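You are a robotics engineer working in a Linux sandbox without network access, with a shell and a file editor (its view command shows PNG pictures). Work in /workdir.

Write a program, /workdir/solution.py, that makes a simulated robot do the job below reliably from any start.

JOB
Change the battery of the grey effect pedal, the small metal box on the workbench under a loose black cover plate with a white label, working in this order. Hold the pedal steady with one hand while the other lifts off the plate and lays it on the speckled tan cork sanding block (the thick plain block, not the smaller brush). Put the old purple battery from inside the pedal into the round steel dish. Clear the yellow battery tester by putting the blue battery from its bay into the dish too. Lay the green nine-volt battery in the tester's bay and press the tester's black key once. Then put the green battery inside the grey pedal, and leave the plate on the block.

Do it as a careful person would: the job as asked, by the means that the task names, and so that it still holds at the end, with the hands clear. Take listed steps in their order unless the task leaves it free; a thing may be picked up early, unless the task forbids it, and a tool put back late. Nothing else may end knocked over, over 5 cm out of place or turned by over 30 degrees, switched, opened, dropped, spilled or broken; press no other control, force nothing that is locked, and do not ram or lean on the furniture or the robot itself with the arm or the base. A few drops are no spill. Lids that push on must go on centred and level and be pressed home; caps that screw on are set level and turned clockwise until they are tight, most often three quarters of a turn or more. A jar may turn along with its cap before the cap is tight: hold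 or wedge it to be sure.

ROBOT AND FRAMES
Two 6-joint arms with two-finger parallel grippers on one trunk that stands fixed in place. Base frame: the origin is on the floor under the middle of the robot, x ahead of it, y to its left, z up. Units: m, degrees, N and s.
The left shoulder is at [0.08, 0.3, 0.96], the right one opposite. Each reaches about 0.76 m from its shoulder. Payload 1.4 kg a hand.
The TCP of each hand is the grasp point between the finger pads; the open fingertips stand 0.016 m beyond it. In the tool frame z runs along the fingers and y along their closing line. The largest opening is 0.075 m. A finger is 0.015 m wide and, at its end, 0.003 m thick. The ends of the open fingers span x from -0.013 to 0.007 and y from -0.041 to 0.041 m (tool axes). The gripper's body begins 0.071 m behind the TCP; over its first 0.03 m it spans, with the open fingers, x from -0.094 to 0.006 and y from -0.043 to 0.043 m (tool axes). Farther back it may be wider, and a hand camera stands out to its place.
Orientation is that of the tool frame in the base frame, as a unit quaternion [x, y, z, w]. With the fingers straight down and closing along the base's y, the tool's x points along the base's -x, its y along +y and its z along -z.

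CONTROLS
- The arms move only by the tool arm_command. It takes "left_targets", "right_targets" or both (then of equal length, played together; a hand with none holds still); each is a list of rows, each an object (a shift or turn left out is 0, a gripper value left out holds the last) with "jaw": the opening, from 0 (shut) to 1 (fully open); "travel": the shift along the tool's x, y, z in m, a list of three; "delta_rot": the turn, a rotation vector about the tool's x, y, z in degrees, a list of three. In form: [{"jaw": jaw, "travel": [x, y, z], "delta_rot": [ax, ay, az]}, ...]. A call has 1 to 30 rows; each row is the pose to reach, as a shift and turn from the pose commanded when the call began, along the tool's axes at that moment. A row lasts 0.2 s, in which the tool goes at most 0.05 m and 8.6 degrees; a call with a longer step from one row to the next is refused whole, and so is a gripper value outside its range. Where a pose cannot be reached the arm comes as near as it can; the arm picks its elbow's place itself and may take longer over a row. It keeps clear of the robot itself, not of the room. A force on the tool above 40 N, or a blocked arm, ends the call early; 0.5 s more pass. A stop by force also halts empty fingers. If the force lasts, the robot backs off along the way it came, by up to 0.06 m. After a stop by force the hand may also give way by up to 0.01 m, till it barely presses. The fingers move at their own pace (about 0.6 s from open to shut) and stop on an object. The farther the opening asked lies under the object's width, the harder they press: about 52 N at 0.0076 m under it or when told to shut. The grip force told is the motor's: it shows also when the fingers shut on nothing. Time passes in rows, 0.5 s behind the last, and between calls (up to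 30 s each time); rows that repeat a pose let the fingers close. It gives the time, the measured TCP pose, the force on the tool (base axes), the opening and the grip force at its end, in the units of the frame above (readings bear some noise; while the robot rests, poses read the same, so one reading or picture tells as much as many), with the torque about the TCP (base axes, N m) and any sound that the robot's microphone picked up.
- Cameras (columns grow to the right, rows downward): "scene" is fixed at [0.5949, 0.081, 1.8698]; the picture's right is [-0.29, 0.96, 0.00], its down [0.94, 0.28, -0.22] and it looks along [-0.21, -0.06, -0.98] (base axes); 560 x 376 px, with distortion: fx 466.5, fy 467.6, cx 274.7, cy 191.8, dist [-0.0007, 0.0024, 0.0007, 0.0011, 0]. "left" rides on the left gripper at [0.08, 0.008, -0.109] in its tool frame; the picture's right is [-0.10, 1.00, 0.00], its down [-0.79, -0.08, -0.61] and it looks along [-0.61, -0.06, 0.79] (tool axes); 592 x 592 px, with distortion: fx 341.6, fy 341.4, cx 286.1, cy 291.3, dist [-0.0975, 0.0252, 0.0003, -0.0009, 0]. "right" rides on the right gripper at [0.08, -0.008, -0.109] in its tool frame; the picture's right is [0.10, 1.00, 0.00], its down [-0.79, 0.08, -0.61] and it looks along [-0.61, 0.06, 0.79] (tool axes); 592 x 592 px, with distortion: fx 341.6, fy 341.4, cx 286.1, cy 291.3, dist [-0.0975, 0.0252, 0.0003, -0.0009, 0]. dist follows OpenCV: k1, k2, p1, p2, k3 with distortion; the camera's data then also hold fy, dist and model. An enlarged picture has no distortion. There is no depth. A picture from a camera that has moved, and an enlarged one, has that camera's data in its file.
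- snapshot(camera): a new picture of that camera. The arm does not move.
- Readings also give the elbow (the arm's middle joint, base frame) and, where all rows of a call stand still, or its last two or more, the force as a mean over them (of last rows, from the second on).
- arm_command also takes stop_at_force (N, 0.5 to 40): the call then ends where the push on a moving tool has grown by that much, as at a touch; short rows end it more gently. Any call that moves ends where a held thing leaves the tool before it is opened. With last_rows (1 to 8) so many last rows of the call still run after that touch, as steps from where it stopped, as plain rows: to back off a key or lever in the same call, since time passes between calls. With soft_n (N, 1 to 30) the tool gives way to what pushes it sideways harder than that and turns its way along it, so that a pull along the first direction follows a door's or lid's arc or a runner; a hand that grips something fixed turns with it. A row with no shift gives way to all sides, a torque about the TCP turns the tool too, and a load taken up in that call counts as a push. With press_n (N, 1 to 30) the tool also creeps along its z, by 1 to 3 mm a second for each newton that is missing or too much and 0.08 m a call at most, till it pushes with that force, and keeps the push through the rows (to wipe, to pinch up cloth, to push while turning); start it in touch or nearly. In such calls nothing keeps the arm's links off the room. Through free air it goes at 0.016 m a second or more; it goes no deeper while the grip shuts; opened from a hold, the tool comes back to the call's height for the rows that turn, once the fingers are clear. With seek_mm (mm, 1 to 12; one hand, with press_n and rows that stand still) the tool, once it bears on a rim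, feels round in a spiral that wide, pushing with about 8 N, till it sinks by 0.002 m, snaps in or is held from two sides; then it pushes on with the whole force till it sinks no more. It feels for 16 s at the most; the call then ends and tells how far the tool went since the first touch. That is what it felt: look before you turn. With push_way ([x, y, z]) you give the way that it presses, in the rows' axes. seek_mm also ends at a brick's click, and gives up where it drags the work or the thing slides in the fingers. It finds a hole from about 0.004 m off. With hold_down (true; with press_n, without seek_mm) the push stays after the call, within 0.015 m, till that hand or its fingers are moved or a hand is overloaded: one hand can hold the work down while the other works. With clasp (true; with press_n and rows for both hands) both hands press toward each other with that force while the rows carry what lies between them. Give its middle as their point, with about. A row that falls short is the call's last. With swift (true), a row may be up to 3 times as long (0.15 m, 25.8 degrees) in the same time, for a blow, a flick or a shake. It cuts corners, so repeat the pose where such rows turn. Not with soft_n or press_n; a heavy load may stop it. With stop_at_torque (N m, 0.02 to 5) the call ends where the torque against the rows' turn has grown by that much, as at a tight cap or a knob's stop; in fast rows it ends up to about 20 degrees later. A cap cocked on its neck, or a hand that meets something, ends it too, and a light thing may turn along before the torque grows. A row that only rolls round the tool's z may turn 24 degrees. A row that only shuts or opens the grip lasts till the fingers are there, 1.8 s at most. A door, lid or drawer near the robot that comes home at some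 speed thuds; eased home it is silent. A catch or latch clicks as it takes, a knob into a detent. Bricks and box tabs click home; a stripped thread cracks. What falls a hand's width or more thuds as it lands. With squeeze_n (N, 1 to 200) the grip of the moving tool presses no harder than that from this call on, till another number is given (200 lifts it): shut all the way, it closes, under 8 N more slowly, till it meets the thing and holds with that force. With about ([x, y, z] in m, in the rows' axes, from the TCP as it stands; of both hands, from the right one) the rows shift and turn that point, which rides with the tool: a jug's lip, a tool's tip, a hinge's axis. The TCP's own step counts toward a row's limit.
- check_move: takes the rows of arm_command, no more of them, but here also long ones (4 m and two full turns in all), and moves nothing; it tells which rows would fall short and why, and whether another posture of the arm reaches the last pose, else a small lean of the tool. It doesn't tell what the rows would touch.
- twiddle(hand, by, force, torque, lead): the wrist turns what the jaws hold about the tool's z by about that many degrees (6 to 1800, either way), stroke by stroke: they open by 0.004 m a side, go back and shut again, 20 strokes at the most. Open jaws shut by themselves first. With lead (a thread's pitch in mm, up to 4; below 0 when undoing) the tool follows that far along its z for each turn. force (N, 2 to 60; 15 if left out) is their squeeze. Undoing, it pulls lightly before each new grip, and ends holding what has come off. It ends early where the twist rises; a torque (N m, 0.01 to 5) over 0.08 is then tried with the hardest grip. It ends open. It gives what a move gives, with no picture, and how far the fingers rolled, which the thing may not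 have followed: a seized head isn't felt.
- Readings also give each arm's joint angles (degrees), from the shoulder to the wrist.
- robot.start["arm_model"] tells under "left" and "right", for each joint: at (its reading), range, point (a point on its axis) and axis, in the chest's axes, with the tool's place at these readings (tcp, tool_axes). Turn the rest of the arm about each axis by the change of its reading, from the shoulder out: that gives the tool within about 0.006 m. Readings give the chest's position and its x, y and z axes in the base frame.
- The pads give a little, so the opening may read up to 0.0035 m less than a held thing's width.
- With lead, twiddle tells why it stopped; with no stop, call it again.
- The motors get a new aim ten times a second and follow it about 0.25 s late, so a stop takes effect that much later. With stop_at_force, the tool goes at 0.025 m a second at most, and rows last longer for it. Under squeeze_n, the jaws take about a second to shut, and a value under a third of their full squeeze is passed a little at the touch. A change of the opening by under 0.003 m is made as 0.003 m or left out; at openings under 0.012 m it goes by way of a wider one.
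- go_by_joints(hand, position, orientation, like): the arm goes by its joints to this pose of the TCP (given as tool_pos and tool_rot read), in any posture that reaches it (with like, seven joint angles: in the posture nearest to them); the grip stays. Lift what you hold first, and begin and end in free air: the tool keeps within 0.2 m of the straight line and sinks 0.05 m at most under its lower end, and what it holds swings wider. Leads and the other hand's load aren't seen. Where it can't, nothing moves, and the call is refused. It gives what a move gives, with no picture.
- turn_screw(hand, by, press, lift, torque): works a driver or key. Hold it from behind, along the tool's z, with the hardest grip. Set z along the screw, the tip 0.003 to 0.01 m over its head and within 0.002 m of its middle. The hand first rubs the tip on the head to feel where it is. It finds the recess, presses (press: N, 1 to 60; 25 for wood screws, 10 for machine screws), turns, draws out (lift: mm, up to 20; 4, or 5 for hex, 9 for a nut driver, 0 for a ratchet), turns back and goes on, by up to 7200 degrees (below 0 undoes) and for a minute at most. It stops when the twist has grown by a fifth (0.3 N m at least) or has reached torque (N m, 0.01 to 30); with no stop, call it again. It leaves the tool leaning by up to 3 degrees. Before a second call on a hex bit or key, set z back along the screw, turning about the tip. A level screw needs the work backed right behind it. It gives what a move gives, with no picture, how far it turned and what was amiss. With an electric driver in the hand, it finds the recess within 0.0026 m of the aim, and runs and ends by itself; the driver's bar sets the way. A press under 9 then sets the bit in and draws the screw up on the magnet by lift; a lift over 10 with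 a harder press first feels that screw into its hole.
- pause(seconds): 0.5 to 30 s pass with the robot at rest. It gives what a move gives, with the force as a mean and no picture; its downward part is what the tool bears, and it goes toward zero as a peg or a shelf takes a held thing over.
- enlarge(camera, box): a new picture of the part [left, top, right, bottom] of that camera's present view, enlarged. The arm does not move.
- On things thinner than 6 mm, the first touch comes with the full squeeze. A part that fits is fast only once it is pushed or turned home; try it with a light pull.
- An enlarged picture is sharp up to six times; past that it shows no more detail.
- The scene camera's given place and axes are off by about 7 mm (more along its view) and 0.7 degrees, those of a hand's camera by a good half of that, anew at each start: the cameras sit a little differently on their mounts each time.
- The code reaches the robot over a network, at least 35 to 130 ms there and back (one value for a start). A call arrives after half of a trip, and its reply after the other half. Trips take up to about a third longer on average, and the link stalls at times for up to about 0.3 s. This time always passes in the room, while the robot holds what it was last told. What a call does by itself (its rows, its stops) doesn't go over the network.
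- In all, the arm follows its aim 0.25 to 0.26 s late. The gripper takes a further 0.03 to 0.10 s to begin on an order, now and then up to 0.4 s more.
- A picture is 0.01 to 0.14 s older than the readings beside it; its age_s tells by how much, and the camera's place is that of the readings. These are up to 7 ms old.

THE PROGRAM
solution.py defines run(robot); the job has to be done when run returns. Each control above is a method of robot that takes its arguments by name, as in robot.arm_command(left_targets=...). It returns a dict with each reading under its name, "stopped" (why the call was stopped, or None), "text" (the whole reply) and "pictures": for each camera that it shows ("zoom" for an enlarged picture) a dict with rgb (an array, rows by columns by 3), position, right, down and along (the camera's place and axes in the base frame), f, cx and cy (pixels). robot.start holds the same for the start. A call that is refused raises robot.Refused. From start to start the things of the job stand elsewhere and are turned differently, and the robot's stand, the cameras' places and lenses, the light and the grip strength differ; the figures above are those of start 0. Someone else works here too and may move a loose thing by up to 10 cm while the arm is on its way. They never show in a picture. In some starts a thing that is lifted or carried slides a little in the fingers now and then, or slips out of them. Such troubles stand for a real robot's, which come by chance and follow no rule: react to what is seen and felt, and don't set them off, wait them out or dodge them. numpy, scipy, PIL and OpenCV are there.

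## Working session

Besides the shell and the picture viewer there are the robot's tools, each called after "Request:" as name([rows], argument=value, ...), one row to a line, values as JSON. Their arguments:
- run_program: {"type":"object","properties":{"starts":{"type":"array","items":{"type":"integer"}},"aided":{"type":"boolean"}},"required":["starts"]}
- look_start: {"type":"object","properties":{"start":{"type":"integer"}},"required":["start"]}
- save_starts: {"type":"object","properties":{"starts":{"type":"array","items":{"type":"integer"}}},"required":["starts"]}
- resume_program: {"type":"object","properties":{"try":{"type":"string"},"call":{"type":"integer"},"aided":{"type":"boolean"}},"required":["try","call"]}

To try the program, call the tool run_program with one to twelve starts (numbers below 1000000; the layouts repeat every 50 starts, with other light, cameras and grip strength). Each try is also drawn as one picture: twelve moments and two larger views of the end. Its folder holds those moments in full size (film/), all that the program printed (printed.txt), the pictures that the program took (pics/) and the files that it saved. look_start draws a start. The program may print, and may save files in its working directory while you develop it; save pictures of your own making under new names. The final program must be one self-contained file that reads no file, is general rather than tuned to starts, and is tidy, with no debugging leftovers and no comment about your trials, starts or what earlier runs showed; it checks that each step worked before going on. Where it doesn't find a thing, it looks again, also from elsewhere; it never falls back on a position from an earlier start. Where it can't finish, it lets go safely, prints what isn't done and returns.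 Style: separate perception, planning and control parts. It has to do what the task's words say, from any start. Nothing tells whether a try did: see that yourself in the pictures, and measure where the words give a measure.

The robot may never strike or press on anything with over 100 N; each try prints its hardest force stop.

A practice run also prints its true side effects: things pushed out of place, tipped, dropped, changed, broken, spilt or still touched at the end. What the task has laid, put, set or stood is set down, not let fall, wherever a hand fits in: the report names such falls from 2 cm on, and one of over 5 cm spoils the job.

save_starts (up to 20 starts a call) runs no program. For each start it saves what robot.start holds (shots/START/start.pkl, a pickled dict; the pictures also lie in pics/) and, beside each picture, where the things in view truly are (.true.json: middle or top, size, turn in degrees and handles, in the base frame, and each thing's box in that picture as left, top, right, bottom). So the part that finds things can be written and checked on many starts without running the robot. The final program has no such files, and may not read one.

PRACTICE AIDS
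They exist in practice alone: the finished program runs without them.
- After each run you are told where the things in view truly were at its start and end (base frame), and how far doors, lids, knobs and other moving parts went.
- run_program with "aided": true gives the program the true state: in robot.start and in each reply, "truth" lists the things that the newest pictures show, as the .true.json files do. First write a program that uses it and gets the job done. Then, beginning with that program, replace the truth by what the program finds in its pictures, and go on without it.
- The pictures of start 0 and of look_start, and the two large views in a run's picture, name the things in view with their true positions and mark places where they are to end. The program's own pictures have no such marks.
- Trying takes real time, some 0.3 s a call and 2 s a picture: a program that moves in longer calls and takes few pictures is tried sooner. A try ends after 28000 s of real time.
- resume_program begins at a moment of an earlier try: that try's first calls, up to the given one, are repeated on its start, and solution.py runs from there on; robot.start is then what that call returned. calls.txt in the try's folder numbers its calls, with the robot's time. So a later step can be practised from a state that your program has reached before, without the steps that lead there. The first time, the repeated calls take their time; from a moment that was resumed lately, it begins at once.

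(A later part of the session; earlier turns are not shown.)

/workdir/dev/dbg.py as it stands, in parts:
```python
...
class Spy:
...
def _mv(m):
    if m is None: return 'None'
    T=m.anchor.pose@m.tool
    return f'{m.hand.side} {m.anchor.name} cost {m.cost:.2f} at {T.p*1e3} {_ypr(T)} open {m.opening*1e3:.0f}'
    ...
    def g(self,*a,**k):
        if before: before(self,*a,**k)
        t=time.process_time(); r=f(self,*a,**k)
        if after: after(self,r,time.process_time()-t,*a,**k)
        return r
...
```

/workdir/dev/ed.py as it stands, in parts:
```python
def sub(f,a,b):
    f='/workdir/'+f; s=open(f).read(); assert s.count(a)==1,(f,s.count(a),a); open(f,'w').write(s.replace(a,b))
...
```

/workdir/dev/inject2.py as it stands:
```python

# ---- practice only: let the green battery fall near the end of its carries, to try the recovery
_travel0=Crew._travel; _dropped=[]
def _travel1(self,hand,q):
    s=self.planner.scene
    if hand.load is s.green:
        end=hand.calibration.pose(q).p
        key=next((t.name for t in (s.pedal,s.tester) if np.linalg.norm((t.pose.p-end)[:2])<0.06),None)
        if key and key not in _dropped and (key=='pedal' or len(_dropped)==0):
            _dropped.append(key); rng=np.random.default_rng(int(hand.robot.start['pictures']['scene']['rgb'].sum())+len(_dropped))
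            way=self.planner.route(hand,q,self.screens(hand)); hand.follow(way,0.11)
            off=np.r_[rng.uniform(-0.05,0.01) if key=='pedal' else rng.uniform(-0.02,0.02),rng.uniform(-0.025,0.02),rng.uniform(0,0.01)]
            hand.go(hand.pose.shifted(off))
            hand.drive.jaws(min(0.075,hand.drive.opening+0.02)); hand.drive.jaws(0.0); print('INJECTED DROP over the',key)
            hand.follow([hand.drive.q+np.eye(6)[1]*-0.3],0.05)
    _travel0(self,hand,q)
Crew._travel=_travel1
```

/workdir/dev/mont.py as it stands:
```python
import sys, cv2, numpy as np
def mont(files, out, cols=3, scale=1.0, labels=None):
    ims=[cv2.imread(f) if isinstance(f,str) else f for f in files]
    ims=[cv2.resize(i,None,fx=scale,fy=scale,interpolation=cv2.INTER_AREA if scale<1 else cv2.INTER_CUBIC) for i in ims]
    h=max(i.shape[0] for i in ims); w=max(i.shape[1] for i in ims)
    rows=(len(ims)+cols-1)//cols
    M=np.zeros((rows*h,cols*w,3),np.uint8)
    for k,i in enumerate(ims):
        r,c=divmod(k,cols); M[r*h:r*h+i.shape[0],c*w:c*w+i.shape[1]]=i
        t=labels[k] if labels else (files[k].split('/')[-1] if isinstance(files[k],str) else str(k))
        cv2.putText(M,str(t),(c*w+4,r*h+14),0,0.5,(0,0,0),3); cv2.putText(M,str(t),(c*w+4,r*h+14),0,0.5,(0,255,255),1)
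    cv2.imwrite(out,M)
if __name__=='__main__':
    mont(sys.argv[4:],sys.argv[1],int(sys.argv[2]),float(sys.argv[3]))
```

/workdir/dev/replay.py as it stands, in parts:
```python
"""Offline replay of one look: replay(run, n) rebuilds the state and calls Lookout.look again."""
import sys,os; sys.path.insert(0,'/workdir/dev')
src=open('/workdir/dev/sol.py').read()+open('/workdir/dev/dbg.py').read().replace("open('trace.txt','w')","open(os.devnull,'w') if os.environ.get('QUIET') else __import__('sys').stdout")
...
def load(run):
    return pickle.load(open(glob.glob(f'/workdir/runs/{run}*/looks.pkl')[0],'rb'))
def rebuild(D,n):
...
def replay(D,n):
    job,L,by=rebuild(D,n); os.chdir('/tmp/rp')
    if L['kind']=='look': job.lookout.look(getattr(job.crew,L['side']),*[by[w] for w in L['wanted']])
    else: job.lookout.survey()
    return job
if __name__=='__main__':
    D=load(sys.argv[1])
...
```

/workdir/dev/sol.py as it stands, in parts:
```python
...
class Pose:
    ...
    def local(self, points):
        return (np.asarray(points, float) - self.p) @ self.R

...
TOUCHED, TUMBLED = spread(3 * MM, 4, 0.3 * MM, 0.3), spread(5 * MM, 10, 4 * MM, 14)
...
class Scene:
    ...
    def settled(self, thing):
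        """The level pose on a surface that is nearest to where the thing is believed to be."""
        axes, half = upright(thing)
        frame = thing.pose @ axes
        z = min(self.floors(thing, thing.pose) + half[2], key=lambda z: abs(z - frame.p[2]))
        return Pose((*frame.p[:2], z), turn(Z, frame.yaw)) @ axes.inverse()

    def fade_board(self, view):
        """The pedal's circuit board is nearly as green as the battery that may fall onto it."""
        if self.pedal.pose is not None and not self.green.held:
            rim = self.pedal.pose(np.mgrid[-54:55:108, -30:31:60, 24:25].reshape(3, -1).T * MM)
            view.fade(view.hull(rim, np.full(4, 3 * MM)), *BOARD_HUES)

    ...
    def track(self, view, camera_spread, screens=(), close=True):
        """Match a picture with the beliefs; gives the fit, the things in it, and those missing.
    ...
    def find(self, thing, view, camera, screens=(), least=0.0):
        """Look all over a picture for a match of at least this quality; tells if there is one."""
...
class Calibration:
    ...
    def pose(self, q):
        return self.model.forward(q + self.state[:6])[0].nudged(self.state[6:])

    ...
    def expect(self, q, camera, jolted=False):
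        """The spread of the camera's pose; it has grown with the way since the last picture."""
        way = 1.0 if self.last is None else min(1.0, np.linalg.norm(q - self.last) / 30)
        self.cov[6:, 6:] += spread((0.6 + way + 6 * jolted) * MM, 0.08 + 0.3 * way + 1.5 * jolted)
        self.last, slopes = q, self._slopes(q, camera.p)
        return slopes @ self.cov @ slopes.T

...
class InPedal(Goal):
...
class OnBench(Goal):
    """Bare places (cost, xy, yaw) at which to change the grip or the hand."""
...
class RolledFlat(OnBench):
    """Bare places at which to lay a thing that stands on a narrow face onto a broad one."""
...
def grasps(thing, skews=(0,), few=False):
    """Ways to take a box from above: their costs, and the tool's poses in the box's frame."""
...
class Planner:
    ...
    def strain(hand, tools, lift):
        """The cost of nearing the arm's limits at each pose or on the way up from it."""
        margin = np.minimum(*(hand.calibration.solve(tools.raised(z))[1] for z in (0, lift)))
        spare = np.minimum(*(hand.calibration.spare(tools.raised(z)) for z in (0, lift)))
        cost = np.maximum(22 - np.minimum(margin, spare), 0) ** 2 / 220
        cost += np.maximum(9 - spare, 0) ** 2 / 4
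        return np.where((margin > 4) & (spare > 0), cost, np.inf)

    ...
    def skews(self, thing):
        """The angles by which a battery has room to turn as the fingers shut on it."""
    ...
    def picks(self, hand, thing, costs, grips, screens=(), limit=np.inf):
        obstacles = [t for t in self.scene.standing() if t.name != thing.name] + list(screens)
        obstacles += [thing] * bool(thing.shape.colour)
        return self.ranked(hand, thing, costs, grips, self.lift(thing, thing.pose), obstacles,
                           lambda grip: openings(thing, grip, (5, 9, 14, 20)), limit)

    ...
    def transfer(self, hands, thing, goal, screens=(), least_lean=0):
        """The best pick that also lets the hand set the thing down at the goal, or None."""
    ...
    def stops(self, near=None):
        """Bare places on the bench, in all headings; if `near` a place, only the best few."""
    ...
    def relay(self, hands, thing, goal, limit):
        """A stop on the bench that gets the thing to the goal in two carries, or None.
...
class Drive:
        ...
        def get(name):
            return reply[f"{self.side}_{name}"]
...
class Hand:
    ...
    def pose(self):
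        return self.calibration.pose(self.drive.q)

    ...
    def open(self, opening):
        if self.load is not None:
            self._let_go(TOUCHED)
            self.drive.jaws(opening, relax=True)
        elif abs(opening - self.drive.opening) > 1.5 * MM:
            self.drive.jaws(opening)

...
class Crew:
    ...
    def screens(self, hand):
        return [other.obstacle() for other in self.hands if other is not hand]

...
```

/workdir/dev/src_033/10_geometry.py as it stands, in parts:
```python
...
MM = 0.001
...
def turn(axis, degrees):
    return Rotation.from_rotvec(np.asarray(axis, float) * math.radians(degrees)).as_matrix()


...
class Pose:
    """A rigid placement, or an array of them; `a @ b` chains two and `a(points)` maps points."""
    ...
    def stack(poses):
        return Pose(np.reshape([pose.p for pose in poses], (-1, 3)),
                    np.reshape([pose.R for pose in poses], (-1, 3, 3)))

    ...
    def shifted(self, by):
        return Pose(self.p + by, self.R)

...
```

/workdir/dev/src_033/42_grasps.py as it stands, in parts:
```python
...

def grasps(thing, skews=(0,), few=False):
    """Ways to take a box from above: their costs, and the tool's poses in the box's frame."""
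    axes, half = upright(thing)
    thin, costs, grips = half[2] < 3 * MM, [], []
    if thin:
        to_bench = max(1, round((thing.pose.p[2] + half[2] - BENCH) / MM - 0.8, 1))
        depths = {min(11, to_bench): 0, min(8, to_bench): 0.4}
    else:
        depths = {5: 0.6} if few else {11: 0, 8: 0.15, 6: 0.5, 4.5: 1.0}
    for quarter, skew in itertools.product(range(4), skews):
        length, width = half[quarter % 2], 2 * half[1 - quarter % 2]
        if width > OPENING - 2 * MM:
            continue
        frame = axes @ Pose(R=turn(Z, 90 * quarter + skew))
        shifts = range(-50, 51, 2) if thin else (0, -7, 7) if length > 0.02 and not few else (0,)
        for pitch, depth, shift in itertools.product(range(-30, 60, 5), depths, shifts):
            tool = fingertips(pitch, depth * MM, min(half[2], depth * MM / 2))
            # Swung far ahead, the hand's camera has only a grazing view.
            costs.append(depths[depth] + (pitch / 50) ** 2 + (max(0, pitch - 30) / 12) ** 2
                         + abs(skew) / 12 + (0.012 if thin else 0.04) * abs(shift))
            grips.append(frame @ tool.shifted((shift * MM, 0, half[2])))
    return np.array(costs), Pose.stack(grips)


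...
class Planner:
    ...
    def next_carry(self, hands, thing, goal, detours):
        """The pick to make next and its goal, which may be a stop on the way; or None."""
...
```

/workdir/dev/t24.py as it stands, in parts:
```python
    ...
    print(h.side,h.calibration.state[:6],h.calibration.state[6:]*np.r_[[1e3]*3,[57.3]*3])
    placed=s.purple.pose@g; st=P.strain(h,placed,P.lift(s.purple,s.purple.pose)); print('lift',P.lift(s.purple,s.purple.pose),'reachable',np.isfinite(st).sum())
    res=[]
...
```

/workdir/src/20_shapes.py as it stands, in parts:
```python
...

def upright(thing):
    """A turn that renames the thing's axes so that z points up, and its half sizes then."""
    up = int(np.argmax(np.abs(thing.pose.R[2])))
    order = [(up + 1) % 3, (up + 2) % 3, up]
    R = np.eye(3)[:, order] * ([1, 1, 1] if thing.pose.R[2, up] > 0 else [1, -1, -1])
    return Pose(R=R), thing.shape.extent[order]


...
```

```bash
cd /workdir && cat > dev/t76.py <<'E'
import sys,os; os.environ['QUIET']='1'; sys.path.insert(0,'/workdir/dev')
from replay import *
P=builtins.print
D=load(sys.argv[1]); n=int(sys.argv[2])
sv=[l['n'] for l in D['looks'] if l['kind']=='survey' and l.get('n',1e9)<n][0]
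places=replay(D,sv).planner.places
job=replay(D,n); s=job.scene; pl=job.planner; pl.places=places; g=s.green
np.set_printoptions(precision=2)
P(g.pose.p*1e3,'\n',g.pose.R,'\nin pedal',s.pedal.pose.local(g.pose.p)*1e3)
costs,grips=grasps(g,pl.skews(g)); P(len(costs),pl.skews(g))
for h in job.crew.hands:
    ms=list(itertools.islice(pl.picks(h,g,costs,grips),5)); P(h.side,[_mv(m) for m in ms])
    P('reachable',(pl.strain(h,g.pose@grips,0.03)<np.inf).sum())
E
OMP_NUM_THREADS=1 timeout 300 python3 dev/t76.py 036_start132 226; ls runs/036_start132/*.jpg | tail -2
```

```text
[548.77 -29.13 918.31] 
 [[ 0.23  0.94 -0.26]
 [-0.67  0.35  0.65]
 [ 0.7   0.02  0.71]] 
in pedal [ 32.34 -12.91  14.31]
1152 [0, -20]
runs/036_start132/v218_right.jpg
runs/036_start132/v226_left.jpgTraceback (most recent call last):
  File "/workdir/dev/t76.py", line 12, in <module>
    ms=list(itertools.islice(pl.picks(h,g,costs,grips),5)); P(h.side,[_mv(m) for m in ms])
                                                                      ^^^
NameError: name '_mv' is not defined
```

```bash
cd /workdir && sed -i 's/_mv(m)/__import__("replay")._mv(m)/' dev/t76.py && OMP_NUM_THREADS=1 timeout 300 python3 dev/t76.py 036_start132 226
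```

```text
[548.77 -29.13 918.31] 
 [[ 0.23  0.94 -0.26]
 [-0.67  0.35  0.65]
 [ 0.7   0.02  0.71]] 
in pedal [ 32.34 -12.91  14.31]
1152 [0, -20]
left ['left green battery cost 0.56 at [544.61 -18.54 926.74] yaw -70 pitch 50 roll 1 open 35', 'left green battery cost 0.58 at [544.83 -19.11 926.64] yaw -70 pitch 45 roll 1 open 35', 'left green battery cost 0.59 at [544.39 -17.93 926.63] yaw -70 pitch 55 roll 1 open 35', 'left green battery cost 0.64 at [544.17 -17.32 926.34] yaw -70 pitch 60 roll 1 open 35', 'left green battery cost 0.71 at [543.95 -16.91 929.23] yaw -70 pitch 50 roll 1 open 35']
reachable 432
right []
reachable 39
```

View /workdir/runs/036_start132/v226_left.jpg

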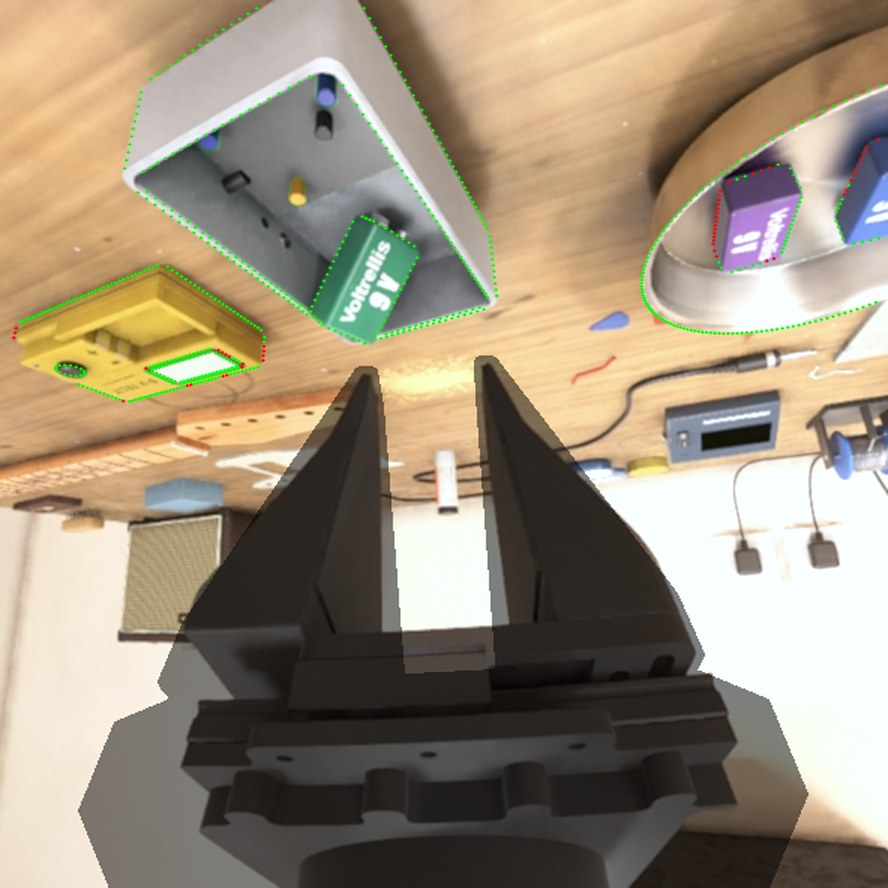

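```bash
cd /workdir && cat >> dev/t76.py <<'E'
import replay as rp
P(len(places),len(pl.stops()),len(pl.stops(np.array([0.45,0]))))
goal=InPedal(s,s.pedal); H=job.crew.hands
P('direct',rp._mv(pl.transfer(H,g,goal)))
st=pl.relay(H,g,goal,np.inf); P('relay',st and st.places)
if st: P(rp._mv(pl.transfer(H,g,st)))
P('any',rp._mv(pl.transfer(H,g,OnBench(s,pl.stops(np.array([0.45,0]))))))
P('rolled',rp._mv(pl.transfer(H,g,RolledFlat(s,pl.stops(g.pose.p)))))
E
OMP_NUM_THREADS=1 timeout 300 python3 dev/t76.py 036_start132 226 | tail -6
```

```text
144 1728 288
direct None
relay [(0, array([0.47, 0.12]), 300)]
left green battery cost 0.93 at [544.17 -17.32 926.34] yaw -70 pitch 60 roll 1 open 35
any left green battery cost 1.92 at [544.17 -17.32 926.34] yaw -70 pitch 60 roll 1 open 35
rolled left green battery cost 2.28 at [544.17 -17.32 926.34] yaw -70 pitch 60 roll 1 open 35
```

```bash
cd /workdir && cat > /tmp/e.py <<'E'
import sys; sys.path.insert(0,'/workdir/dev')
from ed import *
sub('src/20_shapes.py','''def upright(thing):
    """A turn that renames the thing's axes so that z points up, and its half sizes then."""
    up = int(np.argmax(np.abs(thing.pose.R[2])))
''','''def upright(thing, up=None):
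    """A turn that renames the thing's axes so that z points up, and its half sizes then."""
    up = np.argmax(np.abs(thing.pose.R[2])) if up is None else up
''')
sub('src/42_grasps.py','''def grasps(thing, skews=(0,), few=False):
    """Ways to take a box from above: their costs, and the tool's poses in the box's frame."""
    axes, half = upright(thing)
    thin, costs, grips = half[2] < 3 * MM, [], []
    if thin:
''','''def grasps(thing, skews=(0,), few=False):
    """Ways to take a box from above: their costs, and the tool's poses in the box's frame.

    A box that leans steeply has more than one face that looks up.
    """
    ups = np.flatnonzero(np.abs(thing.pose.R[2]) > 0.55)
    costs, grips = zip(*(way for up in ups for way in grasps_over(thing, up, skews, few)))
    return np.array(costs), Pose.stack(grips)


def grasps_over(thing, up, skews, few):
    axes, half = upright(thing, up)
    thin = half[2] < 3 * MM
    if thin:
''')
sub('src/42_grasps.py','''            costs.append(depths[depth] + (pitch / 50) ** 2 + (max(0, pitch - 30) / 12) ** 2
                         + abs(skew) / 12 + (0.012 if thin else 0.04) * abs(shift))
            grips.append(frame @ tool.shifted((shift * MM, 0, half[2])))
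    return np.array(costs), Pose.stack(grips)
''','''            cost = (depths[depth] + (pitch / 50) ** 2 + (max(0, pitch - 30) / 12) ** 2
                    + abs(skew) / 12 + (0.012 if thin else 0.04) * abs(shift))
            yield cost, frame @ tool.shifted((shift * MM, 0, half[2]))
''')
E
python3 /tmp/e.py; dev/build.sh dev/dbg.py dev/inject2.py; grep -n "def stack" -A4 src/10_geometry.py; cat >> dev/t76.py <<'E'
g.pose=Pose(g.pose.p,turn(g.pose.R[:,1],-3)@g.pose.R); P(g.pose.R[2]); r=pl.next_carry(H,g,goal,0); P(r and (rp._mv(r[0]),type(r[1])))
g.pose=Pose(g.pose.p,turn(g.pose.R[:,1],6)@g.pose.R); P(g.pose.R[2]); r=pl.next_carry(H,g,goal,0); P(r and (rp._mv(r[0]),type(r[1])))
E
OMP_NUM_THREADS=1 timeout 300 python3 dev/t76.py 036_start132 226 | tail -8
```

```text
63:    def stack(poses):
64-        return Pose(np.reshape([pose.p for pose in poses], (-1, 3)),
65-                    np.reshape([pose.R for pose in poses], (-1, 3, 3)))
66-
67-    def __getitem__(self, index):
relay [(0, array([0.47, 0.12]), 300)]
left green battery cost 0.93 at [544.17 -17.32 926.34] yaw -70 pitch 60 roll 1 open 35
any left green battery cost 1.92 at [544.17 -17.32 926.34] yaw -70 pitch 60 roll 1 open 35
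rolled left green battery cost 2.28 at [544.17 -17.32 926.34] yaw -70 pitch 60 roll 1 open 35
[0.74 0.02 0.67]
('left green battery cost 2.32 at [544.04 -16.93 925.67] yaw -70 pitch 63 roll 1 open 35', <class 'replay.RolledFlat'>)
[0.67 0.02 0.75]
('left green battery cost 0.93 at [544.3  -17.73 926.99] yaw -70 pitch 57 roll 1 open 35', <class 'replay.OnBench'>)
```

```bash
cd /workdir && python3 dev/mont.py view/a.png 3 0.55 runs/036_start137/v{213_left,219_right,223_left,226_left,240_left,272_right}.jpg
```

```text
(no output)
```

View /workdir/view/a.png

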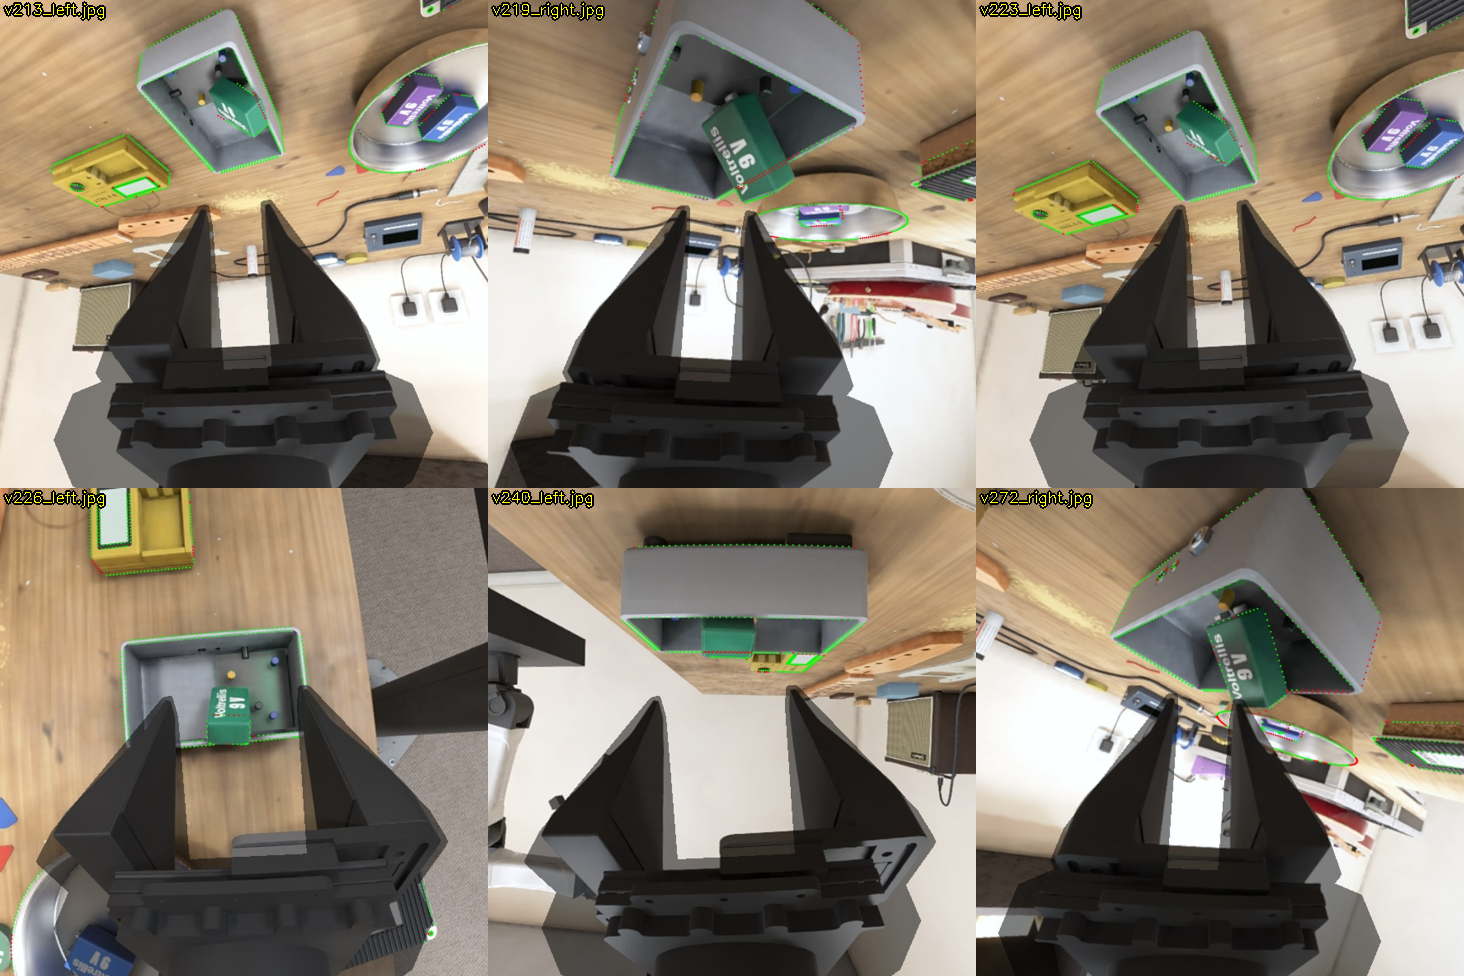

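```bash
cd /workdir && sed -n 1,92p src/30_vision.py; sed -n '/^class Fit/,$p' src/30_vision.py; cat dev/t75.py
```

```text
# ======================================================================================
# Perception: pictures, and fitting shapes to them
# ======================================================================================

# How well the pose of a thing is known: from afar, from close by, after a touch, after a fall.
ROUGH, FINE = spread(4 * MM, 4, 0, 0), spread(0.8 * MM, 0.8, 0, 0)
TOUCHED, TUMBLED = spread(3 * MM, 4, 0.3 * MM, 0.3), spread(5 * MM, 10, 4 * MM, 14)


class View:
    """One picture with its lens, and the pose at which its camera is believed to be."""

    def __init__(self, picture, gains=1.0):
        self.rgb = np.float32(picture["rgb"] * gains)
        axes = np.array([picture["right"], picture["down"], picture["along"]]).T
        self.pose = Pose(picture["position"], Rotation.from_matrix(axes).as_matrix())
        self.focal = np.array([picture["f"], picture.get("fy", picture["f"])])
        self.centre = np.array([picture["cx"], picture["cy"]])
        self.dist = picture.get("dist", np.zeros(5))
        self.size = np.array(self.rgb.shape[1::-1])
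        self.covered = np.zeros(self.rgb.shape[:2], bool)
        self._cache = {}

    def project(self, points, pose=None):
        local = (pose or self.pose).local(points)
        depth = np.maximum(local[..., 2], 1e-3)
        x, y = np.clip(local[..., 0] / depth, -1e3, 1e3), np.clip(local[..., 1] / depth, -1e3, 1e3)
        k1, k2, p1, p2, k3 = self.dist
        r = np.minimum(x * x + y * y, 2.5)
        gain = 1 + r * (k1 + r * (k2 + r * k3))
        bent = (x * gain + 2 * p1 * x * y + p2 * (r + 2 * x * x),
                y * gain + 2 * p2 * x * y + p1 * (r + 2 * y * y))
        return np.stack(bent, -1) * self.focal + self.centre

    def shows(self, pixels, border=4):
        inside = ((pixels > border) & (pixels < self.size - 1 - border)).all(-1)
        u, v = np.moveaxis(np.clip(pixels, 0, self.size - 1).astype(int), -1, 0)
        return inside & ~self.covered[v, u]

    def hull(self, points, radii):
        """Which pixels lie within the hull of these balls."""
        depth, mask = self.pose.local(points)[:, 2], np.zeros(self.covered.shape, np.uint8)
        ahead = depth > 0.02
        if ahead.any():
            ring = np.exp(1j * np.arange(8) * np.pi / 4).view(float).reshape(-1, 2)
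            rims = (self.project(points[ahead])[:, None]
                    + ring * (radii[ahead] * self.focal[0] / depth[ahead])[:, None, None])
            corners = cv2.convexHull(np.int32(np.clip(rims, -5000, 5000)).reshape(-1, 2))
            cv2.fillConvexPoly(mask, corners, 1)
        return mask > 0

    def cover(self, points, radii):
        """Mark the hull of these balls as hidden."""
        self.covered |= self.hull(points, radii)

    def fade(self, mask, low, high):
        """Turn grey what has a hue within these bounds, where the mask is set."""
        hue = cv2.cvtColor(cv2.GaussianBlur(self.rgb, (0, 0), 1.0), cv2.COLOR_RGB2HSV)[..., 0]
        share = (mask * ramp(hue, low - 4, low + 4) * ramp(hue, high + 4, high - 4))[..., None]
        self.rgb += np.float32(share * (self.rgb.mean(-1, keepdims=True) - self.rgb))
        self._cache = {}

    def balance(self):
        """Take the colour cast out of the picture, going by the bench's wood; gives the gains."""
        bench = np.mgrid[0.36:0.7:0.005, -0.4:0.4:0.005, BENCH:1].reshape(3, -1).T
        pixels = self.project(bench)
        u, v = pixels[self.shows(pixels)].astype(int).T
        ratios = self.rgb[v, u] / np.maximum(self.rgb[v, u, 1:2], 1)
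        wood = ratios[(ratios[:, 0] - ratios[:, 2] > 0.15) & (self.rgb[v, u, 1] > 50)]
        gains = np.clip(WOOD / np.median(wood, 0), 0.8, 1.2) ** 0.65 if len(wood) > 200 else 1.0
        self.rgb, self._cache = np.float32(self.rgb * gains), {}
        return gains

    def channel(self, name):
        if name not in self._cache:
            self._cache[name] = np.float32(CHANNELS[name](cv2.GaussianBlur(self.rgb, (0, 0), 0.7)))
        return self._cache[name]

    def sample(self, image, pixels):
        pixels = np.float32(np.clip(pixels, -1e4, 1e4))
        return cv2.remap(image, pixels[..., 0], pixels[..., 1], cv2.INTER_LINEAR,
                         borderMode=cv2.BORDER_REPLICATE)

    def response(self, channel, sector, shrink):
        """How much of an edge faces the way of `sector` (of 16), in a shrunk picture."""
        key = (channel, sector, shrink)
        if key not in self._cache:
            if (channel, shrink) not in self._cache:
                small = cv2.resize(self.channel(channel), None, fx=1 / shrink, fy=1 / shrink,
                                   interpolation=cv2.INTER_AREA)
                self._cache[channel, shrink] = [cv2.Sobel(small, cv2.CV_32F, *d) / 4
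                                                for d in ((1, 0), (0, 1))]
class Fit:
    """Joint fit of a camera's pose and of things' poses to the edges in one picture.

    `subjects` pairs each thing with the covariance of its pose; `others` only hide edges.
    """

    def __init__(self, view, camera_spread, subjects, others=(), camera=None):
        self.view, self.others = view, list(others)
        self.priors = [camera or view.pose] + [thing.pose for thing, _ in subjects]
        self.spreads = [camera_spread] + [cov for _, cov in subjects]
        self.things = [thing for thing, _ in subjects]
        self.poses = list(self.priors)
        self.matched, self.seen, self.shown, self.cost = {}, {}, {}, 0.0
        self.information = self._prior()[0]

    @property
    def camera(self):
        return self.poses[0]

    def _index(self, thing):
        return 1 + [subject.name for subject in self.things].index(thing.name)

    def pose_of(self, thing):
        return self.poses[self._index(thing)]

    def covariance(self, thing=None):
        """What doubt is left about a thing's pose, or about the camera's."""
        k = 0 if thing is None else 6 * self._index(thing)
        return np.linalg.inv(self.information)[k:k + 6, k:k + 6]

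    def _placed(self):
        return [thing.at(pose) for thing, pose in zip(self.things, self.poses[1:])]

    def _beside(self, thing):
        return [other for other in self._placed() + self.others if other.name != thing.name]

    def edges(self):
        return [Edges(self.view, self.camera, t, self._beside(t)) for t in self._placed()]

    def colouring(self, thing):
        """The share of a battery's visible faces that have its colour."""
        grid = np.mgrid[-1:1:13j, -1:1:7j, -1:1:5j].reshape(3, -1).T
        normals = np.where(np.abs(grid) == 1, grid, 0)
        pose, face = self.pose_of(thing), np.abs(normals).sum(1) == 1
        points = pose(grid[face] * (thing.shape.extent - X * 1.5 * MM) - X * 1.5 * MM)
        facing = np.maximum((normals[face] @ pose.R.T * unit(self.camera.p - points)).sum(1), 0)
        facing *= in_sight(self.view, self.camera, points, thing.at(pose), self._beside(thing))
        colours = self.view.sample(self.view.rgb, self.view.project(points, self.camera)[None])
        return tint(colours, thing.shape.colour)[0] @ facing / max(facing.sum(), 1.0)

    def _slopes(self, points, k):
        """Pixel motion of points on thing k for a twist of the camera and of that thing."""
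        pixels = self.view.project(points, self.camera)
        shift = np.stack([(self.view.project(points + a * 1e-5, self.camera) - pixels) / 1e-5
                          for a in np.eye(3)], -1)
        slopes = np.zeros((len(points), 2, 6 * len(self.poses)))
        for index, sign in ((0, -1), (k + 1, 1)):
            arm = (points - self.poses[index].p)[:, None]
            slopes[..., 6 * index:6 * index + 6] = sign * np.concatenate(
                [shift, np.cross(arm, shift)], -1)
        return slopes

    def _prior(self):
        weight = np.zeros((6 * len(self.poses),) * 2)
        for k, cov in enumerate(self.spreads):
            weight[6 * k:6 * k + 6, 6 * k:6 * k + 6] = np.linalg.inv(cov)
        return weight, np.concatenate([a.twist_to(b) for a, b in zip(self.priors, self.poses)])

    def _step(self, slopes, offsets, weights):
        weight, drift = self._prior()
        self.information = slopes.T @ (slopes * weights[:, None]) + weight
        step = np.linalg.solve(self.information, slopes.T @ (offsets * weights) - weight @ drift)
        self.poses = [pose.nudged(twist) for pose, twist in zip(self.poses, step.reshape(-1, 6))]

    def refine(self, reaches=(7, 5, 4, 3, 2, 1.5, 1.5)):
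        for reach in reaches:
            parts = []
            for k, edges in enumerate(self.edges()):
                if len(edges):
                    offset, strength = edges.match(self.view, reach)
                    slopes = np.einsum("ni,nij->nj", edges.normal, self._slopes(edges.points, k))
                    weight = strength / (1 + (2 * offset / reach) ** 2) / (0.6 + 0.4 * reach) ** 2
                    parts.append((slopes, offset, weight))
            if parts:
                self._step(*map(np.concatenate, zip(*parts)))
        for thing, edges in zip(self.things, self.edges()):
            good = 0.0
            if len(edges):
                offset, strength = edges.match(self.view, 2.0)
                slack = 1.0 + 0.35 * MM * self.view.focal[0] / np.linalg.norm(
                    edges.points - self.camera.p, axis=1)
                good = (strength * np.exp(-0.5 * (offset / slack) ** 2)).sum()
            self.matched[thing.name], self.seen[thing.name] = good, len(edges)
            self.shown[thing.name] = len(edges) / edges.possible
        weight, drift = self._prior()
        self.cost = drift @ weight @ drift
        return self

    def quality(self, thing):
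        """The share of the thing's visible edges that the picture bears out."""
        return self.matched[thing.name] / max(self.seen[thing.name], 12)

    def search(self, draws=24, keep=3):
        """Refine from the best of several starts, each slid over the picture to fit."""
        random = np.random.default_rng(0)
        roots = [np.linalg.cholesky(cov) for cov in self.spreads]
        edges = self.edges()
        if not sum(map(len, edges)):
            return self.refine(())
        slopes = np.concatenate([self._slopes(e.points, k) for k, e in enumerate(edges)]).mean(0)
        wander = slopes @ np.linalg.inv(self._prior()[0]) @ slopes.T
        radius = float(np.clip(3 * math.sqrt(np.linalg.eigvalsh(wander)[-1]), 8, 150))
        extent = np.ptp(np.concatenate([e.pixels for e in edges]), axis=0).max()
        shrink = int(np.clip(extent / 45, 1, 4))
        starts = []
        for draw in range(draws):
            self.poses = [prior.nudged(root @ random.normal(size=6) * (draw > 0))
                          for prior, root in zip(self.priors, roots)]
            self._slide(edges, None)
            found = self.edges()
            score, shift = self._best_shift(found, radius, shrink)
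            if score > 0:
                self._slide(found, shift)
                weight, drift = self._prior()
                starts.append((score - 0.3 * drift @ weight @ drift, draw, self.poses))
        results = []
        for poses in [self.priors] + [s[2] for s in sorted(starts, reverse=True)[:keep]]:
            self.poses = poses
            self.refine((2 * shrink + 2, 1.5 * shrink + 1.5, 4, 3, 2))
            merit = sum(self.matched.values()) - 0.25 * sum(self.seen.values()) - 0.5 * self.cost
            results.append((merit, len(results), self.poses))
        self.poses = max(results)[2]
        return self.refine((3, 2, 1.5, 1.5))

    def _slide(self, edges, shift):
        """Move the poses so that the edges land `shift` pixels on (None: where `edges` were)."""
        slopes, offsets = [], []
        for k, e in enumerate(edges):
            if len(e):
                points = e.points if shift is not None else self.poses[k + 1](
                    self.priors[k + 1].local(e.points))
                slopes.append(self._slopes(points, k))
                offsets.append(e.pixels - self.view.project(points, self.camera)
                               + (0 if shift is None else shift))
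        slopes, offsets = np.concatenate(slopes), np.concatenate(offsets)
        if shift is None:
            slopes, offsets = slopes.mean(0), offsets.mean(0)
            cov = np.linalg.inv(self._prior()[0])
            step = cov @ slopes.T @ np.linalg.solve(slopes @ cov @ slopes.T + np.eye(2), offsets)
            self.poses = [p.nudged(t) for p, t in zip(self.poses, step.reshape(-1, 6))]
        else:
            self._step(slopes.reshape(-1, slopes.shape[-1]), offsets.ravel(),
                       np.full(offsets.size, 0.1))

    def _best_shift(self, edges, radius, shrink):
        r = math.ceil(radius / shrink)
        score = np.zeros((2 * r + 1, 2 * r + 1), np.float32)
        for e in edges:
            angles, cells = np.arctan2(*e.normal.T[::-1]), (e.pixels // shrink).astype(int)
            sectors = np.round(angles * 8 / np.pi).astype(int) % 16
            for (u, v), sector, channel in zip(cells, sectors, e.channels):
                patch = self.view.response(CHANNEL_NAMES[channel], sector, shrink)[
                    max(v - r, 0):v + r + 1, max(u - r, 0):u + r + 1]
                top, left = max(r - v, 0), max(r - u, 0)
                score[top:top + patch.shape[0], left:left + patch.shape[1]] += patch
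        v, u = np.unravel_index(score.argmax(), score.shape)
        return float(score[v, u]), np.array([u - r, v - r], float) * shrink


"""Replays a run's looks in a chain for one thing (its belief is carried from look to look)."""
import sys,os; os.environ['QUIET']='1'; sys.path.insert(0,'/workdir/dev')
from replay import *
import time
P=builtins.print
D=load(sys.argv[1]); a,b=int(sys.argv[2]),int(sys.argv[3]); name=sys.argv[4]; carry=None; os.chdir('/tmp/rp')
for L in D['looks']:
    if a<=L.get('n',-1)<=b:
        job,L,by=rebuild(D,L['n']); t=by[name]; t.fell=True
        if carry: t.pose,t.doubt,t.trust=carry
        before=t.pose; t0=time.time()
        seen=job.lookout.look(getattr(job.crew,L['side']),*[by[w] for w in L['wanted']]) if L['kind']=='look' else job.lookout.survey()
        carry=t.pose,t.doubt,t.trust; tr=L['truth'].get(name)
        P(L['n'],L.get('side'),t in seen,'trust %.2f'%t.trust,'err',(t.pose.p-tr['centre'])*1e3,'x',t.pose.R[:,0].round(2).tolist(),'z',t.pose.R[:,2].round(2).tolist(),'jump %.1f %.1f'%(t.pose.gap(before)[0]*1e3,t.pose.gap(before)[1]),'%.0fs'%(time.time()-t0))
```

```bash
cd /workdir && grep -n "^def tint" -A14 src/*.py; sed -n '/^class Overhead/,$p' src/32_search.py | sed -n 1,79p; cat > dev/t77.py <<'E'
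"""Finding a tumbled battery from scratch: error against the truth, over all looks at one."""
import sys,os; os.environ['QUIET']='1'; sys.path.insert(0,'/workdir/dev')
from replay import *
import time,multiprocessing
P=builtins.print
def cases():
    for d in sorted(glob.glob('/workdir/runs/03[3-9]_*')):
        try: D=pickle.load(open(d+'/looks.pkl','rb'))
        except Exception: continue
        last={}
        for L in D['looks']:
            if L['kind']!='look' or 'n' not in L: continue
            for w in L['wanted']:
                tr=L['truth'].get(w)
                if 'batt' in w and tr and 6<tr.get('tilt',0)<174 and not any(h for n,_,_,h in L['things'] if n==w):
                    key=(w,tuple(np.round(tr['centre'],3))); last[key]=last.get(key,0)+1
                    if last[key]<=5: yield os.path.basename(d),L['n'],w
def one(c):
    run,n,name=c; D=load(run); job,L,by=rebuild(D,n); s=job.scene; t=by[name]; hand=getattr(job.crew,L['side']); tr=L['truth'][name]
    rng=np.random.default_rng(n); t.pose=None
    view=hand.view(); s.fade_board(view); screens=job.crew.screens(hand)
    fit,seen,_=s.track(view,hand.calibration.expect(hand.drive.q,view.pose),screens)
    if not fit: return None
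    ref=min((o for o in seen if o.name in L['truth'] and not o.shape.colour),key=lambda o:np.linalg.norm(o.pose.p-tr['centre']),default=None)
    if ref is None: return None
    c0=np.array(tr['centre'])+(ref.pose.p-L['truth'][ref.name]['centre'])*[1,1,0]
    t.pose=Pose(c0+[*rng.normal(0,0.012,2),0],turn(Z,tr['yaw']+rng.normal(0,20))); t.pose=s.settled(t); t.doubt,t.trust,t.fell,t.handled=TUMBLED,0,True,True
    t0=time.time(); ok=s.find(t,view,fit.camera,screens,0.05)
    return run,n,tr['tilt'],ok,np.linalg.norm(t.pose.p-c0)*1e3,math.degrees(math.acos(abs(t.pose.R[2,2])))-min(tr['tilt'],180-tr['tilt']),time.time()-t0
if __name__=='__main__':
    R=[r for r in multiprocessing.Pool(2).map(one,list(cases()),1) if r]
    by=collections.defaultdict(list)
    for r in R: by[r[0][4:],r[2]].append(f"#{r[1]}:"+(f"{r[4]:.0f}/{r[5]:.0f}" if r[3] else '-'))
    if len(sys.argv)>1:
        for k,v in by.items(): P(*k,*v)
    good=sum(r[3] and r[4]<4 and abs(r[5])<8 for r in R); none=sum(not r[3] for r in R)
    P(len(R),'good',good,'none',none,'wrong',len(R)-good-none,'time %.1f'%np.mean([r[6] for r in R]))
E
time OMP_NUM_THREADS=1 timeout 560 python3 dev/t77.py v
```

```text
src/20_shapes.py:54:def tint(rgb, colour):
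src/20_shapes.py-55-    """How much each pixel has of a battery's colour, from 0 to 1."""
src/20_shapes.py-56-    hue, saturation, value = np.moveaxis(cv2.cvtColor(rgb, cv2.COLOR_RGB2HSV), -1, 0)
src/20_shapes.py-57-    low, high, least = TINTS[colour]
src/20_shapes.py-58-    return (ramp(saturation * value / (value + 12), 0.6 * least, 1.4 * least)
src/20_shapes.py-59-            * ramp(hue, low - 5, low + 5) * ramp(hue, high + 5, high - 5))
src/20_shapes.py-60-
src/20_shapes.py-61-
src/20_shapes.py-62-# The floor of the tester's bay, the top of its key, and the floor of the pedal's compartment.
src/20_shapes.py-63-BAY, KEY, COMPARTMENT = np.array([(-27, -18, 1), (35, -18.2, 18), (29, 0, -8)]) * MM
src/20_shapes.py-64-
src/20_shapes.py-65-
src/20_shapes.py-66-def within(xs, ys):
src/20_shapes.py-67-    return lambda x, y: (x >= xs[0]) & (x <= xs[1]) & (y >= ys[0]) & (y <= ys[1])
src/20_shapes.py-68-
class Overhead:
    """A picture redrawn as a map of a level plane (rows along x, columns along y)."""

    CORNER, CELLS, CELL = np.array([0.20, -0.48]), (260, 480), 2 * MM

    def __init__(self, view, camera, z):
        fine = np.stack(np.indices(2 * np.array(self.CELLS)), -1) * self.CELL / 2 + self.CORNER
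        points = np.concatenate([fine - self.CELL / 4, np.full(fine.shape[:2] + (1,), z)], -1)
        pixels = view.project(points, camera)
        sight = unit(points - camera.p)
        self.valid = view.shows(pixels) & (sight @ camera.R[:, 2] > 0.3) & (sight[..., 2] < -0.2)
        self.rgb, self.z = view.sample(view.rgb, pixels), z
        self._looks = {}

    def _coarse(self, image):
        return cv2.resize(np.float32(image), self.CELLS[::-1], interpolation=cv2.INTER_AREA)

    def place(self, row, column):
        return self.CORNER + self.CELL * np.array([row, column])

    def look(self, name):
        """How much each cell has of a look, from 0 to 1."""
        if name not in self._looks:
            self._looks[name] = self._coarse(self._look(name) * self.valid)
        return self._looks[name]

    def _look(self, name):
        if name == "valid":
            return self.valid
        rgb = cv2.GaussianBlur(self.rgb, (0, 0), 1.0)
        if name in TINTS:
            return tint(rgb, name)
        warm, yellow, light = CHANNELS["warm"](rgb), CHANNELS["yellow"](rgb), rgb.mean(-1)
        bench = self.valid & (warm > 0.5)
        if not bench.any():
            return np.zeros_like(light)
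        wood_warm, wood_yellow, wood_light = (np.median(v[bench]) for v in (warm, yellow, light))
        tan, light = ramp(warm / wood_warm, 0.45, 0.7), light / wood_light
        if name == "yellow":
            return ramp(yellow - wood_yellow, 0.35, 0.7)
        if name == "wood":
            return tan * ramp(yellow - wood_yellow, 0.7, 0.35)
        if name == "dark":
            return ramp(light, 0.9, 0.65) * (1 - tan)
        if name == "pale":
            return ramp(light, 0.55, 0.85) * (1 - tan)
        blue = cv2.GaussianBlur(self.rgb[..., 1:].mean(-1), (0, 0), 0.8) / wood_light
        bends = [np.abs(cv2.filter2D(blue, -1, np.outer(*k))) for k in itertools.permutations(
            ([0, 0, 0, 1, 0, 0, 0], [-1, 0, 0, 2, 0, 0, -1]))]
        rough = cv2.medianBlur(np.float32(cv2.blur(np.minimum(*bends), (5, 5))), 5)
        return ramp(rough / np.median(rough[bench]), 1.5, 3.5) * tan * ramp(light, 0.6, 0.9)

    def spots(self, shape, count=4):
        """The places where the shape's patches fit best: (score, x, y, yaw), best first."""
        reach = int(np.linalg.norm(shape.extent[:2]) / self.CELL) + 12
        u, v = np.mgrid[-reach:reach + 1, -reach:reach + 1] * self.CELL / MM
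        yaws = np.arange(0, shape.period, 15)
        scores = np.zeros((len(yaws), *self.CELLS), np.float32)
        for score, c, s in zip(scores, np.cos(np.radians(yaws)), np.sin(np.radians(yaws))):
            x, y = c * u + s * v, c * v - s * u
            for look, weight, area, hole in shape.patches:
                mask = np.float32(area(x, y) & ~hole(x, y))
                total, seen = (cv2.filter2D(self.look(name), -1, mask / mask.sum(),
                                            borderType=cv2.BORDER_CONSTANT)
                               for name in (look, "valid"))
                score += weight * total / np.maximum(seen, 0.7 if weight > 0 else 0.2)
        found = []
        for _ in range(count):
            k, i, j = np.unravel_index(scores.argmax(), scores.shape)
            found.append((float(scores[k, i, j]), *self.place(i, j), yaws[k]))
            near = np.hypot(*(np.indices(self.CELLS).T - (i, j)).T) * self.CELL < shape.extent[0]
            scores[(np.abs(wrap(yaws - yaws[k], shape.period)) <= 45)[:, None, None] & near] = -1
        return found


start107 117 #212:32/-1 #215:- #220:17/1 #223:- #225:-
start107 90 #237:8/-9 #239:6/0 #243:2/-74 #245:6/-72 #251:3/-74
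start113 21 #185:7/-9 #188:2/-1 #190:2/-0 #192:2/-1
start127 90 #206:14/-2 #209:234/-73 #211:- #213:-
start128 89 #204:27/-89 #206:16/1 #210:- #212:7/-65
start129 43 #149:289/-18 #153:2/0 #157:16/-43 #159:- #162:-
start131 130 #214:- #218:5/40 #221:30/-33 #223:36/37
start132 90 #158:1/0 #161:2/0 #163:5/-80
start132 48 #226:2/-8
start135 90 #205:1/0 #209:2/0 #213:3/-89 #216:18/-90 #220:2/-89 #242:1/0
start136 10 #187:5/-10 #190:17/5 #192:5/78 #194:- #196:8/0
start137 22 #158:6/0 #161:2/68 #163:2/12 #167:1/12
start137 50 #213:29/-50 #215:3/24 #219:48/-27 #223:3/26 #226:12/40
start137 40 #261:23/-40 #263:32/-24 #267:27/-22 #270:52/-18
start137 39 #272:4/42
start138 22 #153:6/-22 #156:3/0 #158:2/0 #161:2/0
64 good 13 none 10 wrong 41 time 3.1
real	2m14.087s
user	4m9.494s
sys	0m5.953s
```

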